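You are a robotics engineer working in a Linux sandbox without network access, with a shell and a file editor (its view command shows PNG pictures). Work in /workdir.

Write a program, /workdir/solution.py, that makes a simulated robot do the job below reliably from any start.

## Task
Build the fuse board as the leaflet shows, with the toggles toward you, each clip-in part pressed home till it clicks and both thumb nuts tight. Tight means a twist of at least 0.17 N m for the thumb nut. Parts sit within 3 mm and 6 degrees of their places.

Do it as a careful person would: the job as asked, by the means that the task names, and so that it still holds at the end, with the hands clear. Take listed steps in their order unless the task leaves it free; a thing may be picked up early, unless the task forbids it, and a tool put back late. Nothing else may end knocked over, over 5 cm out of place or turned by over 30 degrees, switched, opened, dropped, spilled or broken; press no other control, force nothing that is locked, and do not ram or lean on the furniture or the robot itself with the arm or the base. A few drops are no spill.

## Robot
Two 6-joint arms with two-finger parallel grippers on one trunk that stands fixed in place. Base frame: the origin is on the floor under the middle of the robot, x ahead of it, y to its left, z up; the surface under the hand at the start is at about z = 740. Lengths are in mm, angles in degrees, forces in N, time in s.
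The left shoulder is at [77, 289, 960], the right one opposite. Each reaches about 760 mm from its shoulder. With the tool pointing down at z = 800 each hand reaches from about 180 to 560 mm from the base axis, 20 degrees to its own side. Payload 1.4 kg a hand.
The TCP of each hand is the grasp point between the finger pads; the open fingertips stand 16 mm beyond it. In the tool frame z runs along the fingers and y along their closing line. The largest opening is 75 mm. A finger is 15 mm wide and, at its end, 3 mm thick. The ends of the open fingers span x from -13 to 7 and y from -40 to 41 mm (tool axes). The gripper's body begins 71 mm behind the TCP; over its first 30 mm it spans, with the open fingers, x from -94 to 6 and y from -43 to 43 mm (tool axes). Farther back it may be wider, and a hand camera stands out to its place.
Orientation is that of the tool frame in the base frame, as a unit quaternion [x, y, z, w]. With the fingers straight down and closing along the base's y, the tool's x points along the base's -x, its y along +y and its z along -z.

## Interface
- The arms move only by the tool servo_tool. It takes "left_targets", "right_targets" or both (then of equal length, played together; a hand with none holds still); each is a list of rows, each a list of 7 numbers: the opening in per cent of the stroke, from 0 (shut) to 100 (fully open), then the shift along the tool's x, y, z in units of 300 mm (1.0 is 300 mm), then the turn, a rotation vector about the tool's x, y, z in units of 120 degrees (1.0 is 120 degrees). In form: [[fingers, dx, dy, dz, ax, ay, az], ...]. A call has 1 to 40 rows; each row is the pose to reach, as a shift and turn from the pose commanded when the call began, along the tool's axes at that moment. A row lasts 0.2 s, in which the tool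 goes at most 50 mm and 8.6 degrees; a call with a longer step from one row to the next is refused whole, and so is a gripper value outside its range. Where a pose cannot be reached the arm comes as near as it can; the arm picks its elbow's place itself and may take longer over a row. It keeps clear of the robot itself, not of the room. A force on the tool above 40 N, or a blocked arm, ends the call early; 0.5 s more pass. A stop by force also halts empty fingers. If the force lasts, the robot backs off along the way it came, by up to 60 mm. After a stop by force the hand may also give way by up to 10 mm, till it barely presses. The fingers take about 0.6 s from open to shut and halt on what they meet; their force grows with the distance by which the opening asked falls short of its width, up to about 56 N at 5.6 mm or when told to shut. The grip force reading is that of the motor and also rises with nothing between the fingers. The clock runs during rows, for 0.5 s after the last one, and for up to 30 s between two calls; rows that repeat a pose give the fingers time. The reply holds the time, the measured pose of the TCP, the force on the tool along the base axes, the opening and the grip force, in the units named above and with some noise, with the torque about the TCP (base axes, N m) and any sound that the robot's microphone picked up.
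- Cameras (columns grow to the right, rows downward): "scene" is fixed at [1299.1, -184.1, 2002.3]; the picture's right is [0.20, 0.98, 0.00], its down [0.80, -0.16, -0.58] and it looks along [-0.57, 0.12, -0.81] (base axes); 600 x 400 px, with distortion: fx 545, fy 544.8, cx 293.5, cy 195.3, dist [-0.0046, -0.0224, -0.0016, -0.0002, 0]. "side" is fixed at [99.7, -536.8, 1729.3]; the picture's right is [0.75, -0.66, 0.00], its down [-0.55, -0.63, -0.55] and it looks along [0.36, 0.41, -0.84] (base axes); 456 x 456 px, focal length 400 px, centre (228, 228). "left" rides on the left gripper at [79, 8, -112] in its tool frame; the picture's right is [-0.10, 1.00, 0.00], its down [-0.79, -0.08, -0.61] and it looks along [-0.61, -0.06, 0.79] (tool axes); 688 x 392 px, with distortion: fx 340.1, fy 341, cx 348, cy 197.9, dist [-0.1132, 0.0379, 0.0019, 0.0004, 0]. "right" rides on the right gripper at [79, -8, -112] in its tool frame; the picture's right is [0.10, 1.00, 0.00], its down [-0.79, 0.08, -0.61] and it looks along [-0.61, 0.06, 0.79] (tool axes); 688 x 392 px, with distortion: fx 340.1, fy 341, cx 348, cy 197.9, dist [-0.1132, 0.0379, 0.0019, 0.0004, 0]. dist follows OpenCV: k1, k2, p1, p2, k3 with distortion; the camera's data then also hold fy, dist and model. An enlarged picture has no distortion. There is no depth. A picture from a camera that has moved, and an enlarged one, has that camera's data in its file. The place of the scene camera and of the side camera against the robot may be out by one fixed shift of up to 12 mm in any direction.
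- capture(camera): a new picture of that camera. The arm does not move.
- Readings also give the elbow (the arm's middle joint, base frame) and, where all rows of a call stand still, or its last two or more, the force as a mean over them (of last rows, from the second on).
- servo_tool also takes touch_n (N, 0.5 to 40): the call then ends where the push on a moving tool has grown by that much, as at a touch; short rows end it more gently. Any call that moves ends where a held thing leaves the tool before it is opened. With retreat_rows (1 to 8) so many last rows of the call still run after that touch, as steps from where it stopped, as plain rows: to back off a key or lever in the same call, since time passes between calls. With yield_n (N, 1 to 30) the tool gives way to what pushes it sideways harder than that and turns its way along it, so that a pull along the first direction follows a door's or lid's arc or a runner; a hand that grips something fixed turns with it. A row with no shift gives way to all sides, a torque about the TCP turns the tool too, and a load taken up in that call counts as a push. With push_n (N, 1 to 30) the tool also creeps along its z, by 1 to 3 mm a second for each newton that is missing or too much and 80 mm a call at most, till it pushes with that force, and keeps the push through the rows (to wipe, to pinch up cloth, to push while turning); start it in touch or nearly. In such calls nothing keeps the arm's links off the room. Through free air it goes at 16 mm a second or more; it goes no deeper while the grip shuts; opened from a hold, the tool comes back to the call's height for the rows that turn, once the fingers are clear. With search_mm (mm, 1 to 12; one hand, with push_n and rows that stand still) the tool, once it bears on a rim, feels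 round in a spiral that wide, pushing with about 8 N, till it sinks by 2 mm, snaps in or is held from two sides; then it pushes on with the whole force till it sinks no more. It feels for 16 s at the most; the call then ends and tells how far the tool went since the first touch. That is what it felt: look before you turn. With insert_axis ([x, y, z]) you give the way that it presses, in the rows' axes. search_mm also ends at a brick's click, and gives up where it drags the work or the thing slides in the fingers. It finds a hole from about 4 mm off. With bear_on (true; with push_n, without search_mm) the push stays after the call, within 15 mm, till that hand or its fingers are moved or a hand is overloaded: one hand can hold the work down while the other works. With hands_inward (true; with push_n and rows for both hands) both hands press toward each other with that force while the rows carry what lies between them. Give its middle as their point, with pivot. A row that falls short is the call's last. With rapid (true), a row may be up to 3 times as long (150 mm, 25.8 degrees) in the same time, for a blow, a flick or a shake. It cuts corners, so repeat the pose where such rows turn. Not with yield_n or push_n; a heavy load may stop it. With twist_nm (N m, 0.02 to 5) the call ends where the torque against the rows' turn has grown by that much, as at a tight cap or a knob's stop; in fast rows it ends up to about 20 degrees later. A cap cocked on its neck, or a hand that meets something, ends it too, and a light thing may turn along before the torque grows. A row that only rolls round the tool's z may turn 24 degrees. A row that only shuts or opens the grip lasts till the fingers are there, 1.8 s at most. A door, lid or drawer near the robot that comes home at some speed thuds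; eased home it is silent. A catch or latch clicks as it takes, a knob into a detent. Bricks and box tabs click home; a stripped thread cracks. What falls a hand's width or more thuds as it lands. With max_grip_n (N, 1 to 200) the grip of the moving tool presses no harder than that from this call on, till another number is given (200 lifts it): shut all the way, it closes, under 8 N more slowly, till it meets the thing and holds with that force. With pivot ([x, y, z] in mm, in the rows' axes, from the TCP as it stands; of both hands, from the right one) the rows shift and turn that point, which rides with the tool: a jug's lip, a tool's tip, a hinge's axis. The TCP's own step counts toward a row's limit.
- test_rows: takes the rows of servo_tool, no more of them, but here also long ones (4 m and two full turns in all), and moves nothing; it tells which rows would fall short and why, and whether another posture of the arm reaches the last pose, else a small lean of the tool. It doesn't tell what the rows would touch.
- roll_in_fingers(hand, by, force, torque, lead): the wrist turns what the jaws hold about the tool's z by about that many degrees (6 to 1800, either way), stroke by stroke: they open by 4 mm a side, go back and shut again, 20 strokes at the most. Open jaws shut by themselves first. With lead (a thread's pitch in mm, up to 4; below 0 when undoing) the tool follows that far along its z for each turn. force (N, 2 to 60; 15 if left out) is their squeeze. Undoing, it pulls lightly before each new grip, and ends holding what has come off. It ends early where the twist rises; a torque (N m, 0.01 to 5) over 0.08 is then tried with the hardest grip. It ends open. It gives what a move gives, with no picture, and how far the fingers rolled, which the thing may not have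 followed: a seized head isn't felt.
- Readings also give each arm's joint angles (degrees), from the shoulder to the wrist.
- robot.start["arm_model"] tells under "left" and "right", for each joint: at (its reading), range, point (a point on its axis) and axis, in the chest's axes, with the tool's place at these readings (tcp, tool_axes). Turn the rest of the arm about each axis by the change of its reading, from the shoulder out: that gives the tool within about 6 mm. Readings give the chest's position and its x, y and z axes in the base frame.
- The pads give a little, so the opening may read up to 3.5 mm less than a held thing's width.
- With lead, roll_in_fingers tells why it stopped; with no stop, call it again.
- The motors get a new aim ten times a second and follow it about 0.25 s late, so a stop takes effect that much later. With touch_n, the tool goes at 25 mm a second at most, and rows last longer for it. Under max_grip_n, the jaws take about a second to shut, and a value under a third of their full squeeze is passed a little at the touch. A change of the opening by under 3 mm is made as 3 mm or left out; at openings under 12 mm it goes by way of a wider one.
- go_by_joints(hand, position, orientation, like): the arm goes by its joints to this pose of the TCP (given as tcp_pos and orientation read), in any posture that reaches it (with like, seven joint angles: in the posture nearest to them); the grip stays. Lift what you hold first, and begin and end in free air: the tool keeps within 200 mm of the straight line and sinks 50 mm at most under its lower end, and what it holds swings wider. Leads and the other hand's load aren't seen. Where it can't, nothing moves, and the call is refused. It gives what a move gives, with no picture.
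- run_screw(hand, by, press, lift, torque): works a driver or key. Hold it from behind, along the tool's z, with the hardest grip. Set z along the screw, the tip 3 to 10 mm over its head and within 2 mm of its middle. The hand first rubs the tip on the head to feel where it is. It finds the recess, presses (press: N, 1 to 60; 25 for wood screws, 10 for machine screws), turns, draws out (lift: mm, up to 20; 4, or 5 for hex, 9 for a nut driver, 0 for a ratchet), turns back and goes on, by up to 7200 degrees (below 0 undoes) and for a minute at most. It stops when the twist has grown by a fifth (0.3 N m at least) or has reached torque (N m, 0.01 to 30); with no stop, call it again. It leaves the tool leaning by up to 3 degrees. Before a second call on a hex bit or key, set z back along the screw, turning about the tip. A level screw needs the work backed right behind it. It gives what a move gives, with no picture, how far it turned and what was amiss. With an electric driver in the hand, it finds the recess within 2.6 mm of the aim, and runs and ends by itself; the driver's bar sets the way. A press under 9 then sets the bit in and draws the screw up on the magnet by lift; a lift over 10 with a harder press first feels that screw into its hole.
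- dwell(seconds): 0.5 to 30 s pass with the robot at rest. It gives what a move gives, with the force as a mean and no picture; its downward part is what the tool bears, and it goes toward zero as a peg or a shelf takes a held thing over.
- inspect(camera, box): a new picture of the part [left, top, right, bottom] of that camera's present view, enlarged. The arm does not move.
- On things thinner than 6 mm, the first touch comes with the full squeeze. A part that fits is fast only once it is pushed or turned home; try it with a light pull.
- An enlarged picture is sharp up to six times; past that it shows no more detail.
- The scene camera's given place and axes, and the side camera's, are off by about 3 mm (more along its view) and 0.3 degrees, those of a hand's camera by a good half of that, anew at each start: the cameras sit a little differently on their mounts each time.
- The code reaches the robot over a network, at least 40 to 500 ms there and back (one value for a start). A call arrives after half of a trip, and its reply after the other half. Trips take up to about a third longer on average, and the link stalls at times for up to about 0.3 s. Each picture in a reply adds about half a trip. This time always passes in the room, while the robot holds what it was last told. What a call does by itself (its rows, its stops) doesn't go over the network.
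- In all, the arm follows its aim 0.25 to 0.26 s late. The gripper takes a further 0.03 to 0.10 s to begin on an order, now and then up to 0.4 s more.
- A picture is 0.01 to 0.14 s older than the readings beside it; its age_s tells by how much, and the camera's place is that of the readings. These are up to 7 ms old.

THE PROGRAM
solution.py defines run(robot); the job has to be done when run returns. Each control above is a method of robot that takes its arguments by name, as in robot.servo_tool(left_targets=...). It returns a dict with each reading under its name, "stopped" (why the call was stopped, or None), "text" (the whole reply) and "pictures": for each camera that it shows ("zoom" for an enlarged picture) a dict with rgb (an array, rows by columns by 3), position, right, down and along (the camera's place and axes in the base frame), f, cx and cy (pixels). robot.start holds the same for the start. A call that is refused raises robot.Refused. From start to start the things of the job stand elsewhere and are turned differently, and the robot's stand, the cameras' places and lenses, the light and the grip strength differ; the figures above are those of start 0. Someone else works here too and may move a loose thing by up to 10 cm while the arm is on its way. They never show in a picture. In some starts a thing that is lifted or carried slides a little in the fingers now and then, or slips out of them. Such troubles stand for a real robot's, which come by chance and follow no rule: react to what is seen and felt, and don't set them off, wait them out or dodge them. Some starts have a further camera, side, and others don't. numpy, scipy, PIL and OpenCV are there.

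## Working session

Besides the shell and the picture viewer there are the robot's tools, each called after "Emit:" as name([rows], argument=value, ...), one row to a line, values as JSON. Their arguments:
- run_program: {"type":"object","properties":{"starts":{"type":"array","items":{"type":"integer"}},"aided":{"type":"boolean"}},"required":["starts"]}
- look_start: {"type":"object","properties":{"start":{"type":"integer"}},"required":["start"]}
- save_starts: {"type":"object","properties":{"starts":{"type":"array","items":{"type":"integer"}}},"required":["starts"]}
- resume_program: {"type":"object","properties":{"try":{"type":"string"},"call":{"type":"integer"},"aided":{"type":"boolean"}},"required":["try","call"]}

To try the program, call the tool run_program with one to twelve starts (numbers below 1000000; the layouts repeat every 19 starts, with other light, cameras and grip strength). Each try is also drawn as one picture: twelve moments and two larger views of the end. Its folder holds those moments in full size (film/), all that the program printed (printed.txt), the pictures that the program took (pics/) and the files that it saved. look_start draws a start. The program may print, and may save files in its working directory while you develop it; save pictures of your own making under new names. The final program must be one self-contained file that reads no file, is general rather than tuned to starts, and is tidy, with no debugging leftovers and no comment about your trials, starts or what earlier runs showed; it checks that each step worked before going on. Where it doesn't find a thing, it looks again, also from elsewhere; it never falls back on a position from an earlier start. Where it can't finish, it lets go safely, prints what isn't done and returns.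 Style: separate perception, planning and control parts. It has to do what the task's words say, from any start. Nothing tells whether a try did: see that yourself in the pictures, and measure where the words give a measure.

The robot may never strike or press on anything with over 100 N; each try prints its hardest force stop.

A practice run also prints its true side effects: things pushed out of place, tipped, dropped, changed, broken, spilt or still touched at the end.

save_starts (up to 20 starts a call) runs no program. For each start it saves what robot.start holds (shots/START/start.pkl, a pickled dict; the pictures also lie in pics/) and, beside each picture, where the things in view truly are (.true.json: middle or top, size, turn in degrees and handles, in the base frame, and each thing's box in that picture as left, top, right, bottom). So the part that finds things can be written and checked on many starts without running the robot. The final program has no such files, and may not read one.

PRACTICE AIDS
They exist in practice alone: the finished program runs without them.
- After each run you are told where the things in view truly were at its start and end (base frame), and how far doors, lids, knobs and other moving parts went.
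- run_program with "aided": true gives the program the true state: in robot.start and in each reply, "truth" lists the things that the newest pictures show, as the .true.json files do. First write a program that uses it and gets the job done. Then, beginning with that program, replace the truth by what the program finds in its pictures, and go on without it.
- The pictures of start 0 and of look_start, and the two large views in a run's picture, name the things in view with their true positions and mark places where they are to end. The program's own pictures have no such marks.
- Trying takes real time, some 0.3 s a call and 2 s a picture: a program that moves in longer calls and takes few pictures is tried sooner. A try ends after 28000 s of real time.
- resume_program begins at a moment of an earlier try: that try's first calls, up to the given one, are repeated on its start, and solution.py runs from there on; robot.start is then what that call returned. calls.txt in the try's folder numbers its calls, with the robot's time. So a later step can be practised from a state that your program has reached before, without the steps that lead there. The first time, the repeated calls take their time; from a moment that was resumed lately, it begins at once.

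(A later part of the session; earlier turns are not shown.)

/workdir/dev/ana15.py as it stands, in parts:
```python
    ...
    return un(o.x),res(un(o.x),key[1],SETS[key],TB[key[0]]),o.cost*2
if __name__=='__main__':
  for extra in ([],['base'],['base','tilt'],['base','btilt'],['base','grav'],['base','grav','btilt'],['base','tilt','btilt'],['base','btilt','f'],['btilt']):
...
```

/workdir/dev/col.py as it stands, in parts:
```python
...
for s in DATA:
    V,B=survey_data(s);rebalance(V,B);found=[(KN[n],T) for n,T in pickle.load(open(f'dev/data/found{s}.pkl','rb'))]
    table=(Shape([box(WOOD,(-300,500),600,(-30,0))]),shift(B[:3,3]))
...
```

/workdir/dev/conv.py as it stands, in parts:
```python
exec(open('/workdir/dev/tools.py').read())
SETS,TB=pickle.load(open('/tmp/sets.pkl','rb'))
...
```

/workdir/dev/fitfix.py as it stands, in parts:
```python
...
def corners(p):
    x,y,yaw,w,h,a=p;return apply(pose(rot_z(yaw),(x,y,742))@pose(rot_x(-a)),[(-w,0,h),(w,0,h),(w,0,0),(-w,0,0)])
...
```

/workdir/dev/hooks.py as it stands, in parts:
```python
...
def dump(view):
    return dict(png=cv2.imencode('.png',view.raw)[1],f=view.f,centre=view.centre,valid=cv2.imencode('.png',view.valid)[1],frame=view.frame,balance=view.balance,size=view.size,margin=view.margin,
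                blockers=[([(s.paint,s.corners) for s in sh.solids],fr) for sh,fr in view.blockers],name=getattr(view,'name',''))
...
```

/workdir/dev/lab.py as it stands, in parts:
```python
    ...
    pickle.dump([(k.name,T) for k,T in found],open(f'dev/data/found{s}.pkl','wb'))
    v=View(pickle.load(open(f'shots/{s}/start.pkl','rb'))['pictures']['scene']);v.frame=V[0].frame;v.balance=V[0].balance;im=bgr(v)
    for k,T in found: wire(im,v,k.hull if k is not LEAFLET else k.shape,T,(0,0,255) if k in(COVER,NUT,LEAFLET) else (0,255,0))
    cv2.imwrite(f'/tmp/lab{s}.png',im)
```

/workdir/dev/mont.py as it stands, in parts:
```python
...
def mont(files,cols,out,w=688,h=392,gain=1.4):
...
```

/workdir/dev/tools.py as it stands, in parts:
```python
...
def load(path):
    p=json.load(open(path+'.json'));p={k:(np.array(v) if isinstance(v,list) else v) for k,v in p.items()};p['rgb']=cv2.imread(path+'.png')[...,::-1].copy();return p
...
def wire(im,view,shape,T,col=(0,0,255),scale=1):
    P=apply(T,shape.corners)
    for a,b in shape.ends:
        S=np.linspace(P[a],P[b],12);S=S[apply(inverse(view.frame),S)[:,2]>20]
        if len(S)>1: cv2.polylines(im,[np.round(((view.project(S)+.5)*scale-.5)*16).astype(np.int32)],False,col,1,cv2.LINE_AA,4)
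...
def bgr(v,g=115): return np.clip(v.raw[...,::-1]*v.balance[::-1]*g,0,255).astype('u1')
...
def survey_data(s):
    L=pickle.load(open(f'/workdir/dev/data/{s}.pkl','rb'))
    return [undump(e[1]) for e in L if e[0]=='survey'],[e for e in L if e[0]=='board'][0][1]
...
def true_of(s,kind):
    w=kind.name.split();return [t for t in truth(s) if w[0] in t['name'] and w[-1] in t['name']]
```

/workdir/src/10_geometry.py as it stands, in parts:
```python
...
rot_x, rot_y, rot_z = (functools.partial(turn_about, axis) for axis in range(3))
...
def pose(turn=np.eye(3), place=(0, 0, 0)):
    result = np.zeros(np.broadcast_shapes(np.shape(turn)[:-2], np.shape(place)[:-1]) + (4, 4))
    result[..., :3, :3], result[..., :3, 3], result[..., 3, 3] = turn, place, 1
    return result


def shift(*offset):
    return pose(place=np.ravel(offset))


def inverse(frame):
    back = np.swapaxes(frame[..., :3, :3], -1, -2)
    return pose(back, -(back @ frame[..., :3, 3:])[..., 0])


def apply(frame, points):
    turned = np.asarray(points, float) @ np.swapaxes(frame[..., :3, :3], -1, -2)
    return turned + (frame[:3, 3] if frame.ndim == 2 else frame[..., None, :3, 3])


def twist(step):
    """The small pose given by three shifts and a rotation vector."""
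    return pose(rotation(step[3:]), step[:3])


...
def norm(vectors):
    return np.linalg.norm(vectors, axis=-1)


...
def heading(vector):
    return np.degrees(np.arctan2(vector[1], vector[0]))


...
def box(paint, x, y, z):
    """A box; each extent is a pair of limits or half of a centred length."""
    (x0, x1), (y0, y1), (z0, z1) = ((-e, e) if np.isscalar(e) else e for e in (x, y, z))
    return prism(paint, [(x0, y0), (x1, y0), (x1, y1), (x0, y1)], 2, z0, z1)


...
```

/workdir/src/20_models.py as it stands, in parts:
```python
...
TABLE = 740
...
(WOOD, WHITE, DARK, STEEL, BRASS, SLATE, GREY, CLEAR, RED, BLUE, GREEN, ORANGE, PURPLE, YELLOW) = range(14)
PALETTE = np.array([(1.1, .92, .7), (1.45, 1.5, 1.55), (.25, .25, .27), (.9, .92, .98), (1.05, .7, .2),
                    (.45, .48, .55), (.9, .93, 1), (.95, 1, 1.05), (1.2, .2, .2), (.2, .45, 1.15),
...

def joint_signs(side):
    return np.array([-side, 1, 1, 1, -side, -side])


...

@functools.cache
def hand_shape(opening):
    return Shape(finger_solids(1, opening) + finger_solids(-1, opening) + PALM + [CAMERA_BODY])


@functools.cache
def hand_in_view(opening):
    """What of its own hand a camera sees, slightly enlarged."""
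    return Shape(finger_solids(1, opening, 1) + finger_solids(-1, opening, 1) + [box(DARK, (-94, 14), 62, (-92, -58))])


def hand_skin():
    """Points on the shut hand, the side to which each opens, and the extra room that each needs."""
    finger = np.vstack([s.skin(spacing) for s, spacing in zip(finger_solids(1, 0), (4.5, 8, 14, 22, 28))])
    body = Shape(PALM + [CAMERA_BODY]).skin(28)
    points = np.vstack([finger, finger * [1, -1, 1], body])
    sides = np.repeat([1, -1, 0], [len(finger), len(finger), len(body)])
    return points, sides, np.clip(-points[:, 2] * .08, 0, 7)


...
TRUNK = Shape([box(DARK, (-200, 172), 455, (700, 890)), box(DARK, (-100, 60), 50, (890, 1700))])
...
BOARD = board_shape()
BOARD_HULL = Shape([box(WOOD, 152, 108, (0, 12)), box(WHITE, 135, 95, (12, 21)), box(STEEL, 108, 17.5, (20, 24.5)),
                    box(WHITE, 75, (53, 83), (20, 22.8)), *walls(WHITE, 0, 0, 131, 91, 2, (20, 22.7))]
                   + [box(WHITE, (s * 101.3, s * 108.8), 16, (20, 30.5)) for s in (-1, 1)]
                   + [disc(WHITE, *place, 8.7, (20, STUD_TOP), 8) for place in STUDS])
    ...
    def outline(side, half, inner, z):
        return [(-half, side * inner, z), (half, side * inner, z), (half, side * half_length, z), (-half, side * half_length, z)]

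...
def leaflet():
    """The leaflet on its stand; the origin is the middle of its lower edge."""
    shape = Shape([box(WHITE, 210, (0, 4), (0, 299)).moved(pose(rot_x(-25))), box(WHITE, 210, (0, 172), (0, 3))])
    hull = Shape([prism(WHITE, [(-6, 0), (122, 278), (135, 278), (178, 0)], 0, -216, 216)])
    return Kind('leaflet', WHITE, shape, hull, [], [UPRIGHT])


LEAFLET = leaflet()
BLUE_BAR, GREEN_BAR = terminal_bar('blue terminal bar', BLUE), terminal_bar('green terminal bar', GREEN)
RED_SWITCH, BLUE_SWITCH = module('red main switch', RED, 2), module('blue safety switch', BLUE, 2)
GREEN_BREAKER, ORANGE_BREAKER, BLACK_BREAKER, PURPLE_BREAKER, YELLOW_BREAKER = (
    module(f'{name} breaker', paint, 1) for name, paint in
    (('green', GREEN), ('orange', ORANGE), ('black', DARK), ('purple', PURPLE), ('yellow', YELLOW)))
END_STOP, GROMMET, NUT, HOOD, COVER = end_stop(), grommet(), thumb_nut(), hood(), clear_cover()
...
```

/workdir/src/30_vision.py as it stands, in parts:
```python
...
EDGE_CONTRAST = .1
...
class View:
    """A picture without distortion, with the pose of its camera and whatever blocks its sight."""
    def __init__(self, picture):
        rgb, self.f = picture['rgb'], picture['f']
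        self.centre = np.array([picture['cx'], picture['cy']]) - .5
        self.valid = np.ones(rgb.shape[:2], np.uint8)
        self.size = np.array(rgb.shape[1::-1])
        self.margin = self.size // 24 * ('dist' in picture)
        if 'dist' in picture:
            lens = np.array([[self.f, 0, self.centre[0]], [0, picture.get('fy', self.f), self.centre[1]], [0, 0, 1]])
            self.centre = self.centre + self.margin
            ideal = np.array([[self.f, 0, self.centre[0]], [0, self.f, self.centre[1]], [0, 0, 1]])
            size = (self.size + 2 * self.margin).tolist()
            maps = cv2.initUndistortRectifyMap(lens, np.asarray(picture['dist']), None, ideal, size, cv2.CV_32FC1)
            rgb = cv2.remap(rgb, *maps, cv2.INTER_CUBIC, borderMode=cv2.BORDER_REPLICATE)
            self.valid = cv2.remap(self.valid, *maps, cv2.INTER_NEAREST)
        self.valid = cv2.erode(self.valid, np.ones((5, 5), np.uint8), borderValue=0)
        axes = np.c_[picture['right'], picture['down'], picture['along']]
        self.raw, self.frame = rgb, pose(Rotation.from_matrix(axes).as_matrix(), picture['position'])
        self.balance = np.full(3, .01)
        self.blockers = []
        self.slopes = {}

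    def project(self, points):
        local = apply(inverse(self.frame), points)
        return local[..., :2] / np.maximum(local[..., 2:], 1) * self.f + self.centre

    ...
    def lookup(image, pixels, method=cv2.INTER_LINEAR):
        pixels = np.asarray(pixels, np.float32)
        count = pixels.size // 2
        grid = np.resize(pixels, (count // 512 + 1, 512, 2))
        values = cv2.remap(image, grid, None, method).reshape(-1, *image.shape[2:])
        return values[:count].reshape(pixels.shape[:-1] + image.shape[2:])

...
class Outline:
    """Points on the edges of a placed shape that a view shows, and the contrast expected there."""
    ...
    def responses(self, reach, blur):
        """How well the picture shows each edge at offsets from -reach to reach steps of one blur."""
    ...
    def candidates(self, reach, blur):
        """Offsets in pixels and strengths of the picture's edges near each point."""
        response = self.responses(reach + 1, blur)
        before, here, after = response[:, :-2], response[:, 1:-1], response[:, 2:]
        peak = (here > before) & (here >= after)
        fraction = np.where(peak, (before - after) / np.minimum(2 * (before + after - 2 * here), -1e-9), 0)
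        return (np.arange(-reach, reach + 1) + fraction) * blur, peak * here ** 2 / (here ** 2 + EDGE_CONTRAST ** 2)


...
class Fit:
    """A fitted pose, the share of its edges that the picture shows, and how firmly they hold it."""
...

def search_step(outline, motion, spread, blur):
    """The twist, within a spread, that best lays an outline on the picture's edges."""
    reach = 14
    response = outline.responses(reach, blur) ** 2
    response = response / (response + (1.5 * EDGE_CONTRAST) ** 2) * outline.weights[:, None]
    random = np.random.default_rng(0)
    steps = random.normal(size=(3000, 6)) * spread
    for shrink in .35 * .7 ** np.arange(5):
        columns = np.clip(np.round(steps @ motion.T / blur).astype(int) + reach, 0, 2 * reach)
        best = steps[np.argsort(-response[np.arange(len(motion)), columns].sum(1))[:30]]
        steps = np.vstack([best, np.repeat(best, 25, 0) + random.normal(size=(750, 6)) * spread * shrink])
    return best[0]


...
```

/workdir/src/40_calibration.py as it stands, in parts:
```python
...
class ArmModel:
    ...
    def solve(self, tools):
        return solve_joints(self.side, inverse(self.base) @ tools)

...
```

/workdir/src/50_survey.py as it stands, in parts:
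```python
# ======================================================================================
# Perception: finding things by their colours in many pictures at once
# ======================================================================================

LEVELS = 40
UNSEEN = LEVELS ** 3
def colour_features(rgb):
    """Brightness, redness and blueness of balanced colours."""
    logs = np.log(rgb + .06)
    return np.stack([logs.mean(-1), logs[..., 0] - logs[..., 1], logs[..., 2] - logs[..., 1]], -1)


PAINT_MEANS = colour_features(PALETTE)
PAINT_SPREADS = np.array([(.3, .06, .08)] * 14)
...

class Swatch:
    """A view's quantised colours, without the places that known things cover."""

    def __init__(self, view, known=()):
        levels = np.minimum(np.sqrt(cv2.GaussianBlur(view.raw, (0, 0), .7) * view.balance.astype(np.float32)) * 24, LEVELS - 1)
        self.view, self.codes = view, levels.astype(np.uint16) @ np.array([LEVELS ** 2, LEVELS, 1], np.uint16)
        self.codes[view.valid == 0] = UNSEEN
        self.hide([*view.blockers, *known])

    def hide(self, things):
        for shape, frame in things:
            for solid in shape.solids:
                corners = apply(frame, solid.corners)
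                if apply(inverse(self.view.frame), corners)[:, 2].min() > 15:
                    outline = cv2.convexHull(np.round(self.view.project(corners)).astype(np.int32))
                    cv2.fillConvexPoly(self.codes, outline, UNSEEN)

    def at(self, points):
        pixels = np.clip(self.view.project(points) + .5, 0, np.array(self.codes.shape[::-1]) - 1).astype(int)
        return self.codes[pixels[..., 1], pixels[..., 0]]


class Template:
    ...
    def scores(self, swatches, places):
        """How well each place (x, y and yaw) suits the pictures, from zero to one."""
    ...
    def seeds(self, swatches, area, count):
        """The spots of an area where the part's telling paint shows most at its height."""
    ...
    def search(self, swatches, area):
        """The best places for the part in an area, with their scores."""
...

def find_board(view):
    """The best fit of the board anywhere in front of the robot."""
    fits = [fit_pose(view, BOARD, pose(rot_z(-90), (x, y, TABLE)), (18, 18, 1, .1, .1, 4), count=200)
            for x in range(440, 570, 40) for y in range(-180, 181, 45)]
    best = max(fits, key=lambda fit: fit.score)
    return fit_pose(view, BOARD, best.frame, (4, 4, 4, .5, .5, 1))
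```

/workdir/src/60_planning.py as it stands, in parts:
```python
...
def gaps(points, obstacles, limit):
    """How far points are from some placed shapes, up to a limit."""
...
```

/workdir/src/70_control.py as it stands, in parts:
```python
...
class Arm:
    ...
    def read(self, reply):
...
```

View /workdir/dev/a.png

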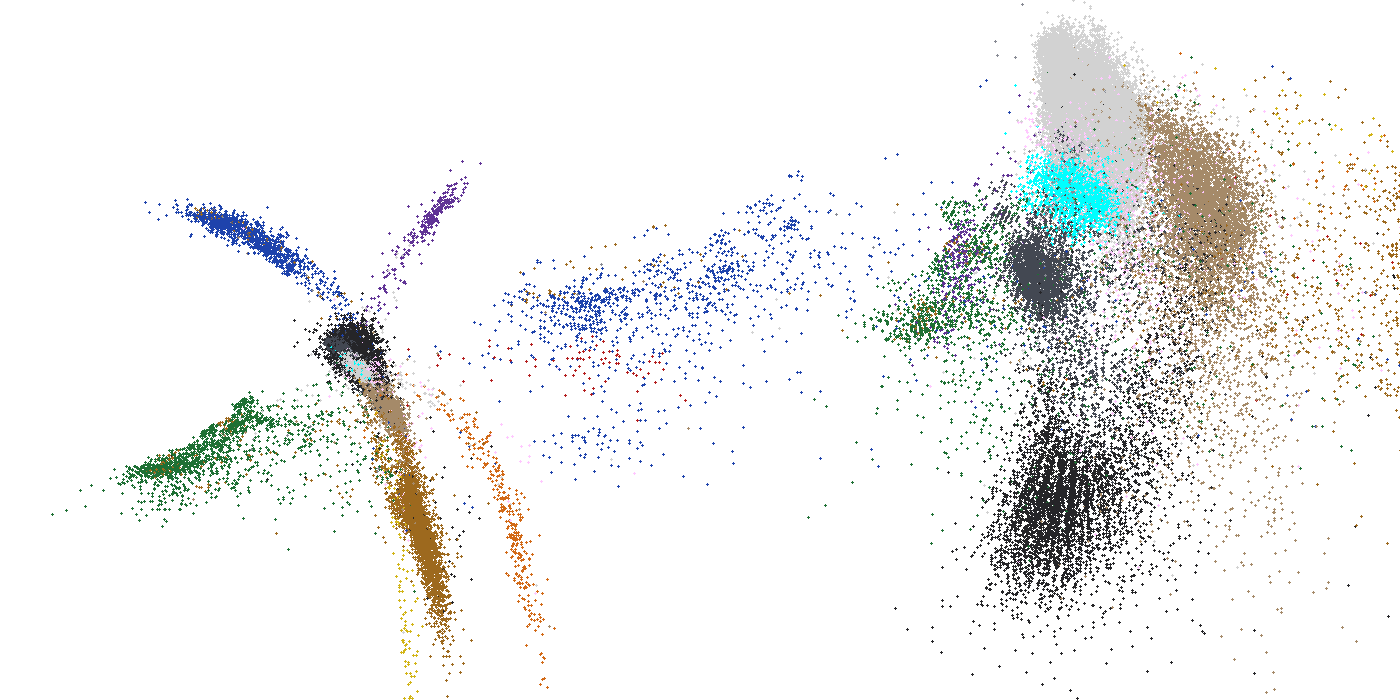

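```bash
cd /workdir && python3 - <<'EOF'
p='src/20_models.py';s=open(p).read()
a=s.index('PALETTE = np.array');b=s.index('def joint_signs')
s=s[:a]+'''# Each paint's red, green and blue, and how much its brightness, saturation and hue vary.
PALETTE, PAINT_SPREADS = np.split(np.array([
    (1.1, .92, .7, .22, .07, .035), (1.46, 1.4, 1.3, .22, .07, .035), (.26, .26, .26, .27, .08, .05),
    (.81, .83, .8, .25, .07, .045), (.89, .64, .26, .3, .17, .06), (.67, .68, .68, .13, .05, .035),
    (1.06, 1.03, 1, .15, .05, .035), (1.02, .98, .92, .1, .05, .035), (1.09, .33, .3, .3, .32, .1),
    (.36, .6, 1.04, .22, .22, .08), (.44, .9, .53, .22, .26, .09), (1.63, .76, .33, .22, .3, .11),
    (.75, .51, .96, .2, .18, .08), (1.79, 1.37, .35, .22, .42, .07)], np.float32), 2, 1)


'''+s[b:]
s=s.replace("box(WHITE, 210, (0, 172), (0, 3))])","box(WHITE, 210, (0, 180), (0, 3))])").replace("(135, 278), (178, 0)]","(135, 278), (186, 0)]")
open(p,'w').write(s)

p='src/30_vision.py';s=open(p).read()
a=s.index('def search_step')
s=s[:a]+'''def search_step(outlines, motion, spread, blur):
    """The twist, within a spread, that best lays some outlines on their pictures' edges."""
    reach = 14
    response = np.vstack([outline.responses(reach, blur) for outline in outlines]) ** 2
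    response *= np.concatenate([outline.weights for outline in outlines])[:, None] / (response + (1.5 * EDGE_CONTRAST) ** 2)
    random = np.random.default_rng(0)
    steps = random.normal(size=(3000, 6)) * spread
    for shrink in .35 * .7 ** np.arange(5):
        columns = np.clip(np.round(steps @ motion.T / blur).astype(int) + reach, 0, 2 * reach)
        best = steps[np.argsort(-response[np.arange(len(motion)), columns].sum(1))[:30]]
        steps = np.vstack([best, np.repeat(best, 25, 0) + random.normal(size=(750, 6)) * spread * shrink])
    return best[0]


def fit_pose(views, shape, frame, spread, others=(), pivot=None, count=400, backdrop=WOOD):
    """Lay a shape on some pictures. The spread is the doubt about each shift and turn in the pivot's axes."""
    pivot = shift(apply(frame, shape.middle)) if pivot is None else pivot
    spread, step = np.array(spread, float), np.zeros(6)

    def traced():
        placed = pivot @ twist(step) @ inverse(pivot) @ frame
        outlines = [Outline(view, shape, placed, others, count, backdrop) for view in views]
        return outlines, np.vstack([np.zeros((0, 6))] + [outline.motion(placed, pivot @ shift(step[:3])) for outline in outlines])

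    for doubt in (spread, .3 * spread, .1 * spread):
        outlines, motion = traced()
        pixels = np.sqrt(np.mean((motion * doubt) ** 2) * 6) if len(motion) > 12 else 0
        if pixels < 2.5:
            break
        step += search_step(outlines, motion, doubt, int(np.clip(pixels / 4.5 + 1, 2, 8)))
    for blur, reach in ((2, 4), (1, 5), (1, 3)):
        if len(motion) <= 12:
            return Fit(frame, 0, np.zeros((6, 6)), 0)
        offsets, strengths = map(np.vstack, zip(*(outline.candidates(reach, blur) for outline in outlines)))
        trust = np.concatenate([outline.weights for outline in outlines])
        change = np.zeros(6)
        for width in np.geomspace(reach * blur / 2.5, blur * .8, 8):
            misses = offsets - (motion @ change)[:, None]
            votes = strengths * np.exp(-.5 * (misses / width) ** 2)
            support = votes.sum(1)
            weights = trust * support / (support + .15) * .3 / width ** 2
            information = (motion.T * weights) @ motion
            pull = motion.T @ (weights * (votes * misses).sum(1) / (support + 1e-9)) - (step + change) / spread ** 2
            change += np.linalg.solve(information + np.diag(spread ** -2), pull)
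        step += change
        score, points = np.average(support, weights=trust), len(motion)
        if reach > 3:
            outlines, motion = traced()
    return Fit(pivot @ twist(step) @ inverse(pivot) @ frame, score, information, points)
'''
s=s.replace('''        self.centre = np.array([picture['cx'], picture['cy']]) - .5
''','''        self.centre = np.array([picture['cx'], picture['cy']]) - .5
''')
s=s.replace("return (np.arange(-reach, reach + 1) + fraction) * blur, peak","return (np.arange(-reach, reach + 1) + fraction) * blur, peak")
open(p,'w').write(s)

p='src/50_survey.py';s=open(p).read()
a=s.index('PAINT_MEANS =');b=s.index('class Swatch')
s=s[:a]+'''@functools.cache
def agreements():
    """For each paint and each quantised colour, how well they agree compared with the best paint."""
    colours = colour_features(((np.indices((LEVELS,) * 3).reshape(3, -1).T + .5) / 36) ** 2)
    likelihoods = []
    for mean, spread in zip(colour_features(PALETTE), PAINT_SPREADS):
        axes = rot_x(heading(mean[1:] + (.05, -.08)))
        likelihoods.append((1 + norm((colours - mean) @ axes / spread) ** 2 / 6) ** -4.5 / spread.prod() ** .5)
    likelihoods = np.array(likelihoods) * np.where(np.isin(range(len(PALETTE)), (WOOD, WHITE)), 2.5, 1)[:, None]
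    return np.c_[np.sqrt(likelihoods / likelihoods.max(0)), np.zeros(len(PALETTE))].astype(np.float32)


def wood_balance(colours):
    """The gains that give the table top, which most of these colours come from, its usual colour."""
    warmth = (colours[:, 0] + 1.) / (colours[:, 2] + 1.)
    return PALETTE[WOOD] / (np.median(colours[warmth >= np.median(warmth)], 0) + 1)


'''+s[b:]
s=s.replace("LEVELS = 40","LEVELS = 60").replace("* 24, LEVELS - 1)","* 36, LEVELS - 1)")
s=s.replace("levels.astype(np.uint16) @ np.array([LEVELS ** 2, LEVELS, 1], np.uint16)","levels.astype(np.int32) @ np.array([LEVELS ** 2, LEVELS, 1], np.int32)")
a=s.index('def find_board')
s=s[:a]+'''def flat_spread(doubt, turn):
    return doubt, doubt, .1, .1, .1, turn


def find_board(view):
    """The best fit of the board anywhere in front of the robot."""
    fits = [fit_pose([view], BOARD, pose(rot_z(-90), (x, y, TABLE)), flat_spread(18, 4), count=200)
            for x in range(440, 570, 40) for y in range(-180, 181, 45)]
    best = max(fits, key=lambda fit: fit.score)
    return fit_pose([view], BOARD, best.frame, (4, 4, 4, .5, .5, 1))


def find_leaflet(views, board):
    """The leaflet stands behind the board and faces the robot."""
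    fits = [fit_pose(views, LEAFLET.shape, board @ shift(x, y, 0), flat_spread(22, 5), count=50)
            for x in range(-150, 151, 50) for y in (180, 225, 270)]
    return max(fits, key=lambda fit: fit.score).frame


class Survey:
    """Pictures of the table, in which parts are looked for one after the other."""

    def __init__(self, views, known):
        self.known = list(known)
        self.swatches = [Swatch(view, known) for view in views]

    def table(self):
        """The outline of the table top."""
        grid = np.stack(np.meshgrid(np.arange(100, 1100, 10), np.arange(-800, 801, 10), TABLE, indexing='ij'), -1)[:, :, 0]
        codes = np.array([swatch.at(grid) for swatch in self.swatches])
        share = agreements()[WOOD, codes].sum(0) / ((codes != UNSEEN).sum(0) + .3)
        wood = cv2.morphologyEx((share > .75).astype(np.uint8), cv2.MORPH_OPEN, np.ones((3, 3), np.uint8))
        limits = [grid[:, 0, 0][wood.sum(1) > 25], grid[0, :, 1][wood.sum(0) > 20]]
        return np.array([(limit.min(), limit.max()) for limit in limits], float)

    def best_views(self, shape, frame, count):
        points = apply(frame, shape.corners[::len(shape.corners) // 16 + 1])
        sizes = [np.mean(swatch.at(points) != UNSEEN) ** 3 * swatch.view.f / norm(swatch.view.frame[:3, 3] - frame[:3, 3])
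                 for swatch in self.swatches]
        return [self.swatches[index].view for index in np.argsort(sizes)[::-1][:count] if sizes[index] > .2 * max(sizes)]

    def find(self, kind, area):
        """The score and pose of the best match for a kind of part in an area."""
        matches = []
        for score, frame in sorted((match for template in templates_of(kind) for match in template.search(self.swatches, area)),
                                   key=lambda match: -match[0]):
            middle = apply(frame, kind.shape.middle)
            differs = all(np.min(norm(apply(frame @ kind.twins, kind.shape.corners) - apply(other, kind.shape.corners)).max(1)) > 9
                          for _, other, _ in matches)
            if differs and np.all((middle[:2] > area[:, 0]) & (middle[:2] < area[:, 1])) and len(matches) < 4:
                if not matches or score > .7 * matches[0][0]:
                    doubt = flat_spread(3 + kind.shape.radius / 15, 6)
                    fit = fit_pose(self.best_views(kind.shape, frame, 4), kind.shape, frame, doubt, self.known, count=100)
                    matches.append((score, frame, fit))
        scored = [(score * np.sqrt(fit.score), fit.frame) for score, _, fit in matches
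                  if gaps(apply(fit.frame, kind.skin), self.known, 0).min() > -4]
        return max(scored, key=lambda match: match[0], default=(0, None))

    def accept(self, kind, frame):
        self.known.append((kind.hull, frame))
        for swatch in self.swatches:
            swatch.hide([(kind.hull, frame)])
'''
open(p,'w').write(s)
EOF
cat > dev/det.py <<'EOF'
exec(open('/workdir/dev/tools.py').read())
CORE=np.array([(x,y,TABLE) for x in np.linspace(240,700,20) for y in np.linspace(-480,480,41)])
def rebalance(V,B):
    known=[(BOARD_HULL,B),(TRUNK,np.eye(4))]
    for name in {v.name for v in V}:
        bal=wood_balance(np.vstack([v.lookup(v.raw,v.project(CORE[Swatch(v,known).at(CORE)!=UNSEEN])).reshape(-1,3) for v in V if v.name==name]))
        for v in V:
            if v.name==name: v.balance=bal
ORDER=[HOOD,RED_SWITCH,BLUE_SWITCH,PURPLE_BREAKER,ORANGE_BREAKER,GREEN_BREAKER,YELLOW_BREAKER,GREEN_BAR,BLUE_BAR,BLACK_BREAKER,GROMMET,NUT,END_STOP,COVER]
if __name__=='__main__':
  for s in map(int,sys.argv[1:]):
    V,B=survey_data(s);t=time.time()
    if os.environ.get('NOSIDE'): V=[v for v in V if v.name!='side']
    rebalance(V,B);S=Survey(V,[(BOARD_HULL,B),(TRUNK,np.eye(4))])
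    LF=find_leaflet(S.best_views(LEAFLET.shape,B@shift(0,225,0),5),B);S.accept(LEAFLET,LF);area=S.table()
    print(s,(LF[:2,3]-B[:2,3]).round(),round(heading(LF[:3,0])),(area-B[:2,3:]).ravel().round(),'%.0fs'%(time.time()-t),end=' ');found=[(LEAFLET,LF)]
    for k in ORDER:
        tr=true_of(s,k);txt=[]
        for i in range(COUNT[k]):
            sc,T=S.find(k,area)
            if T is None: txt.append('NONE');continue
            m=apply(T,k.shape.middle);e=min([norm(m-t['centre']) for t in tr]) if tr else -1
            txt.append('%d'%(sc*100)+('(%d%s)'%(e,'!!!'*int(e>8)) if e>4 else ''));S.accept(k,T);found.append((k,T))
        if os.environ.get('FP'): txt.append('fp%d'%(S.find(k,area)[0]*100))
        print(k.name[:2]+k.name.split()[-1][:2],'/'.join(txt),end=' ')
    print('%.0fs'%(time.time()-t),flush=True);pickle.dump([(k.name,T) for k,T in found],open(f'dev/data/found{s}.pkl','wb'))
    v=View(pickle.load(open(f'shots/{s}/start.pkl','rb'))['pictures']['scene']);v.frame=V[0].frame;v.balance=V[0].balance;im=bgr(v)
    for k,T in found: wire(im,v,k.hull if k is not LEAFLET else k.shape,T,(0,0,255) if k in(COVER,NUT,LEAFLET) else (0,255,0))
    cv2.imwrite(f'/tmp/lab{s}.png',im)
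EOF
cat > dev/par.sh <<'EOF'
#!/bin/bash
export OMP_NUM_THREADS=1 OPENBLAS_NUM_THREADS=1
(python3 $1 1 0 3 4 7 8 > /tmp/l1.txt 2>&1 & python3 $1 9 10 14 15 17 > /tmp/l2.txt 2>&1; wait); cat /tmp/l1.txt /tmp/l2.txt
EOF
chmod +x dev/par.sh; FP=1 NOSIDE=1 dev/par.sh dev/det.py
```

```text
1 [263. -68.] -91 [-326.  604. -590.  850.] 2s hoho 17(463!!!)/fp0 resw 50/fp12 blsw 57/fp16 pubr 70/fp11 orbr 74/fp22 grbr 68/fp36 yebr 63/fp31 grba 31(7)/fp29 blba 50/fp9 blbr 58/56/fp40 grgr 75/70/60/fp37 thnu 84/67/fp34 enst 58/55/fp43 clco 63/fp0 19s
0 [187. -23.] -85 [-335.  605. -588.  752.] 1s hoho 30(303!!!)/fp68 resw 56/fp18 blsw 57/fp19 pubr 68/fp17 orbr 72/fp25 grbr 71/fp39 yebr 68/fp29 grba 36(7)/fp10 blba 21(11!!!)/fp12 blbr 60/59/fp38 grgr 65/63/63/fp36 thnu 75/64/fp45 enst 68/52/fp42 clco 52/fp42 17s
3 [240. -66.] -83 [-366.  554. -582.  798.] 1s hoho 25(763!!!)/fp27 resw NONE/fp0 blsw 55/fp32 pubr 67/fp57 orbr 76/fp33 grbr 65/fp22 yebr 38(1271!!!)/fp33 grba 54/fp37 blba 41/fp7 blbr 25(796!!!)/23(681!!!)/fp0 grgr 80/70/58/fp34 thnu 87/68/fp26 enst 63/49/fp37 clco 51/fp20 17s
4 [ 236. -105.] -89 [-336.  594. -589.  851.] 2s hoho 28(542!!!)/fp21 resw 60/fp20 blsw 62/fp21 pubr 36(14!!!)/fp0 orbr 35(43!!!)/fp0 grbr 70/fp20 yebr 58/fp31 grba 21(6)/fp21 blba 30(9!!!)/fp20 blbr 28(1260!!!)/24(22!!!)/fp16 grgr 77/61/54/fp42 thnu 72/67/fp17 enst 73/61/fp25 clco 66/fp52 19s
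7 [254. -49.] -92 [-365.  555. -591.  609.] 1s hoho 40(56!!!)/fp33 resw 70/fp18 blsw 67/fp21 pubr 68/fp16 orbr 64/fp28 grbr 69/fp36 yebr 45(5)/fp26 grba 48/fp52 blba 47/fp13 blbr 64/63/fp28 grgr 68/61/61/fp30 thnu 79/71/fp29 enst 57/57(7)/fp43 clco 65/fp48 17s
8 [253. -69.] -90 [-335.  595. -589.  761.] 1s hoho 24(464!!!)/fp0 resw 64/fp19 blsw 56/fp22 pubr 67/fp19 orbr 67/fp36 grbr 59/fp39 yebr 58/fp32 grba 29(8!!!)/fp24 blba 37/fp19 blbr 60/60/fp21 grgr 68/64/60/fp50 thnu 83/67/fp15 enst 73/63(326!!!)/fp48 clco 40/fp57 14s
9 [ 262. -119.] -90 [-356.  554. -590.  750.] 2s hoho 40(982!!!)/fp24 resw 30(919!!!)/fp18 blsw 73/fp14 pubr 66/fp23 orbr 81/fp37 grbr 74/fp36 yebr 69/fp30 grba 31(7)/fp20 blba 54/fp22 blbr 65/64/fp21 grgr 55/51/55/fp44 thnu 75/71/fp27 enst 70/63/fp44 clco 61/fp52 17s
10 [260. -68.] -90 [-325.  565. -577.  873.] 1s hoho 32(850!!!)/fp0 resw 27(1019!!!)/fp19 blsw 66(6)/fp24 pubr 63/fp11 orbr 64(4)/fp20 grbr NONE/fp0 yebr 32(362!!!)/fp21 grba 38(6)/fp11 blba 44/fp15 blbr 15(1268!!!)/23(518!!!)/fp0 grgr 56/53/25(748!!!)/fp64 thnu 69/65/fp17 enst 67(4)/56/fp22 clco 35/fp29 18s
14 [182.  -2.] -90 [-336.  604. -588.  852.] 2s hoho 36(1007!!!)/fp23 resw 54/fp14 blsw 15(438!!!)/fp13 pubr 55/fp9 orbr 69/fp24 grbr 75/fp30 yebr 53/fp28 grba 28(6)/fp28 blba 12(905!!!)/fp9 blbr 61/56/fp26 grgr 59/55/55(651!!!)/fp54 thnu 76/65/fp48 enst 64(5)/34(766!!!)/fp33 clco 55/fp36 19s
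15 [188. -26.] -94 [-326.  584. -580.  600.] 2s hoho 29(769!!!)/fp21 resw 63/fp14 blsw 71/fp21 pubr 64/fp12 orbr 66/fp22 grbr 66/fp19 yebr 69/fp27 grba 50/fp14 blba 12(42!!!)/fp0 blbr 64/63/fp26 grgr 66/62/61/fp25 thnu 71/61/fp66 enst 59/52(5)/fp35 clco 28/fp61 18s
17 [218. -31.] -92 [-335.  575. -591.  589.] 1s hoho 61/fp38 resw 59/fp23 blsw 62/fp26 pubr 64/fp13 orbr 76/fp31 grbr 65/fp36 yebr 59/fp28 grba 59/fp23 blba NONE/fp0 blbr 56/59/fp47 grgr 63/56/54/fp33 thnu 78/78/fp32 enst 74/47(5)/fp46 clco 56/fp46 16s
```

```bash
cd /workdir && python3 - <<'EOF'
p='src/50_survey.py';s=open(p).read()
a=s.index('    def table(self):');b=s.index('    def best_views')
s=s[:a]+s[b:]
open(p,'w').write(s)
p='dev/det.py';s=open(p).read()
s=s.replace("area=S.table()","area=B[:2,3:]+[[-300,400],[-600,600]]").replace("(area-B[:2,3:]).ravel().round(),","")
open(p,'w').write(s)
EOF
FP=1 NOSIDE=1 dev/par.sh dev/det.py; python3 -c "
exec(open('/workdir/dev/tools.py').read())
for s in (0,1,4,15): print(true_of(s,GREEN_BAR),true_of(s,BLUE_BAR))"
```

```text
1 [263. -68.] -91 1s hoho 27(813!!!)/fp37 resw 15(967!!!)/fp16 blsw 21(67!!!)/fp16 pubr 70/fp11 orbr NONE/fp0 grbr 57(157!!!)/fp52 yebr 65/fp15 grba 31(7)/fp0 blba 50/fp0 blbr NONE/NONE/fp0 grgr 75/70/60/fp44 thnu 75/66/fp34 enst 58/56/fp26 clco 57/fp34 16s
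0 [187. -23.] -85 1s hoho 32(1018!!!)/fp38 resw 51/fp20 blsw 19(264!!!)/fp0 pubr 68/fp0 orbr 72/fp20 grbr 71/fp21 yebr 65/fp14 grba 36(7)/fp18 blba NONE/fp0 blbr 60/59/fp21 grgr 64/63/62/fp34 thnu 75/64/fp20 enst 68/52/fp17 clco 52/fp0 16s
3 [240. -66.] -83 1s hoho 63/fp23 resw 47/fp11 blsw 56/fp31 pubr 67/fp63 orbr 75/fp25 grbr 60/fp20 yebr 57/fp16 grba 54/fp53 blba 41/fp0 blbr 66/64/fp0 grgr 79/72/58/fp24 thnu 87/68/fp26 enst 63/49/fp36 clco NONE/fp0 15s
4 [ 236. -105.] -89 1s hoho 23(825!!!)/fp0 resw 60/fp11 blsw 41(23!!!)/fp22 pubr 36(14!!!)/fp0 orbr NONE/fp0 grbr 70/fp19 yebr 19(439!!!)/fp0 grba NONE/fp0 blba 30(9!!!)/fp0 blbr 31(37!!!)/NONE/fp0 grgr 77/61/54/fp24 thnu 72/68/fp40 enst 74/61/fp17 clco 61/fp0 17s
7 [254. -49.] -92 1s hoho 40(58!!!)/fp25 resw 71/fp15 blsw 67/fp22 pubr 67/fp46 orbr 63/fp0 grbr 69/fp22 yebr 28(486!!!)/fp17 grba NONE/fp0 blba 47/fp0 blbr 62/56/fp17 grgr 68/61/61/fp0 thnu 79/71/fp25 enst 57/57(7)/fp22 clco 23/fp0 15s
8 [253. -69.] -90 1s hoho 34(57!!!)/fp23 resw 65/fp26 blsw 56/fp29 pubr 63/fp46 orbr 67/fp24 grbr 60/fp22 yebr 58/fp14 grba 28(7)/fp13 blba 37/fp20 blbr 60/60/fp31 grgr 69/64/60/fp27 thnu 82/70/fp0 enst 73/43(7)/fp23 clco 57/fp0 14s
9 [ 262. -119.] -90 1s hoho 66/fp20 resw 17(1037!!!)/fp10 blsw 73/fp15 pubr 67/fp0 orbr 81/fp17 grbr 74/fp18 yebr 69/fp20 grba 31(7)/fp23 blba 55/fp20 blbr 65/64/fp19 grgr 56/55/52/fp0 thnu 74/71/fp33 enst 54(6)/70/fp18 clco 63/fp0 15s
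10 [260. -68.] -90 1s hoho 58(4)/fp27 resw 37(253!!!)/fp14 blsw 24(642!!!)/fp0 pubr 63/fp11 orbr 61(4)/fp26 grbr 54(5)/fp27 yebr 67(5)/fp16 grba 40(6)/fp32 blba 17(5)/fp0 blbr 58(4)/NONE/fp0 grgr 78/56/53/fp26 thnu 69/65/fp0 enst 67(4)/56/fp31 clco 55/fp36 16s
14 [182.  -2.] -90 1s hoho 31(792!!!)/fp26 resw 58/fp16 blsw 14(430!!!)/fp12 pubr 19(129!!!)/fp0 orbr 67/fp18 grbr 24(127!!!)/fp15 yebr 16(1034!!!)/fp13 grba NONE/fp0 blba NONE/fp0 blbr 24(763!!!)/NONE/fp0 grgr 59/56/56/fp24 thnu 76/74/fp74 enst 64(5)/49/fp20 clco 36/fp0 16s
15 [188. -26.] -94 1s hoho 75/fp23 resw 63/fp7 blsw 72/fp15 pubr 64/fp0 orbr 66/fp21 grbr 65/fp19 yebr 69/fp16 grba 50/fp0 blba NONE/fp0 blbr 65/63/fp18 grgr 65/62/62/fp0 thnu 71/67/fp67 enst 58/52(5)/fp20 clco 61/fp0 16s
17 [218. -31.] -92 1s hoho NONE/fp0 resw 58/fp0 blsw 62/fp27 pubr 63/fp0 orbr 77/fp16 grbr 66/fp54 yebr 59/fp18 grba 59/fp35 blba 37(4)/fp0 blbr 56/59/fp21 grgr 62/54/58/fp19 thnu 78/78/fp25 enst 74/48(5)/fp17 clco 63/fp0 17s
[{'name': 'green terminal bar', 'centre': [338.0, -160.0, 747.0], 'size': [80.0, 14.0, 24.0], 'yaw': -74.0, 'tilt': 90, 'foot_top_z': [740.0, 754.0], 'box': [82, 74, 150, 123]}] [{'name': 'blue terminal bar', 'centre': [273.0, -298.0, 747.0], 'size': [80.0, 14.0, 24.0], 'yaw': -94.0, 'tilt': 90, 'foot_top_z': [740.0, 754.0], 'box': [-3, 50, 14, 70]}]
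[{'name': 'green terminal bar', 'centre': [379.0, -340.0, 747.0], 'size': [80.0, 14.0, 24.0], 'yaw': -96.0, 'tilt': 90, 'foot_top_z': [740.0, 754.0], 'box': [18, 166, 83, 185]}] [{'name': 'blue terminal bar', 'centre': [299.0, -307.0, 747.0], 'size': [80.0, 14.0, 24.0], 'yaw': -153.0, 'tilt': 90, 'foot_top_z': [740.0, 754.0], 'box': [-4, 89, 69, 151]}]
[{'name': 'green terminal bar', 'centre': [316.0, -429.0, 747.0], 'size': [80.0, 14.0, 24.0], 'yaw': -92.0, 'tilt': 90, 'foot_top_z': [740.0, 754.0]}] [{'name': 'blue terminal bar', 'centre': [296.0, -142.0, 747.0], 'size': [80.0, 14.0, 24.0], 'yaw': -12.0, 'tilt': 90, 'foot_top_z': [740.0, 754.0]}]
[{'name': 'green terminal bar', 'centre': [785.0, -429.0, 747.0], 'size': [80.0, 14.0, 24.0], 'yaw': 15.0, 'tilt': 90, 'foot_top_z': [740.0, 754.0]}] [{'name': 'blue terminal bar', 'centre': [330.0, -146.0, 747.0], 'size': [80.0, 14.0, 24.0], 'yaw': -159.0, 'tilt': 90, 'foot_top_z': [740.0, 754.0]}]
```

```bash
cd /workdir && cat > /tmp/h.py <<'EOF'
exec(open('/workdir/dev/det.py').read().split("if __name__")[0])
ims=[]
for s in (1,0,4,7,14,17):
    V,B=survey_data(s);V=[v for v in V if v.name!='side'];rebalance(V,B);S=Survey(V,[(BOARD_HULL,B),(TRUNK,np.eye(4))])
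    LF=find_leaflet(S.best_views(LEAFLET.shape,B@shift(0,225,0),5),B);S.accept(LEAFLET,LF);area=B[:2,3:]+[[-300,400],[-600,600]]
    t=true_of(s,HOOD)[0];T=templates_of(HOOD)[0];print(s,t['centre'],T.paints,T.blur,T.anchor,T.scores(S.swatches,np.array([[*t['centre'][:2],t['yaw']]])),np.sort(norm(T.seeds(S.swatches,area,16)-t['centre'][:2]))[:2],[(round(a,2),f[:2,3].round()) for a,f in T.search(S.swatches,area)][:4])
    grid=np.stack(np.meshgrid(np.arange(*area[0],4),np.arange(*area[1],4),TABLE+50,indexing='ij'),-1)[:,:,0]
    codes=np.array([w.at(grid) for w in S.swatches]);ims.append((np.dstack([agreements()[k,codes].sum(0)/((codes!=UNSEEN).sum(0)+.5) for k in (WHITE,GREY,WOOD)])*255).astype('u1'))
mont(ims,3,'dev/a.png',600,350,1)
EOF
python3 /tmp/h.py
```

```text
1 [686.0, 352.0, 772.0] [np.int64(1)] 40.0 [ 1.89  0.45 48.43] [0.98] [93.46 95.68] [(np.float64(0.82), array([ 615., -632.])), (np.float64(0.82), array([ 619., -631.])), (np.float64(0.95), array([ 156., -655.])), (np.float64(0.91), array([ 204., -731.]))]
0 [681.0, 383.0, 772.0] [np.int64(1)] 40.0 [ 1.89  0.45 48.43] [0.97] [82.2  99.66] [(np.float64(0.87), array([343., 634.])), (np.float64(0.87), array([325., 617.])), (np.float64(0.82), array([ 407., -620.])), (np.float64(0.8), array([ 414., -598.]))]
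4 [749.0, 315.0, 772.0] [np.int64(1)] 40.0 [ 1.89  0.45 48.43] [0.98] [119.21 132.03] [(np.float64(0.93), array([ 221., -670.])), (np.float64(0.93), array([ 219., -670.])), (np.float64(0.87), array([ 542., -661.])), (np.float64(0.87), array([ 528., -657.]))]
7 [774.0, 390.0, 772.0] [np.int64(1)] 40.0 [ 1.89  0.45 48.43] [0.98] [103.94 280.57] [(np.float64(0.9), array([ 296., -558.])), (np.float64(0.89), array([ 189., -592.])), (np.float64(0.82), array([ 582., -472.])), (np.float64(0.83), array([ 591., -484.]))]
14 [671.0, 312.0, 772.0] [np.int64(1)] 40.0 [ 1.89  0.45 48.43] [0.96] [ 89.38 114.04] [(np.float64(0.92), array([ 172., -645.])), (np.float64(0.89), array([ 180., -644.])), (np.float64(0.83), array([ 850., -597.])), (np.float64(0.81), array([ 869., -625.]))]
17 [713.0, 416.0, 772.0] [np.int64(1)] 40.0 [ 1.89  0.45 48.43] [0.97] [101.42 103.86] [(np.float64(0.85), array([336., 652.])), (np.float64(0.84), array([287., 694.])), (np.float64(0.86), array([134., 647.])), (np.float64(0.8), array([172., 604.]))]
```

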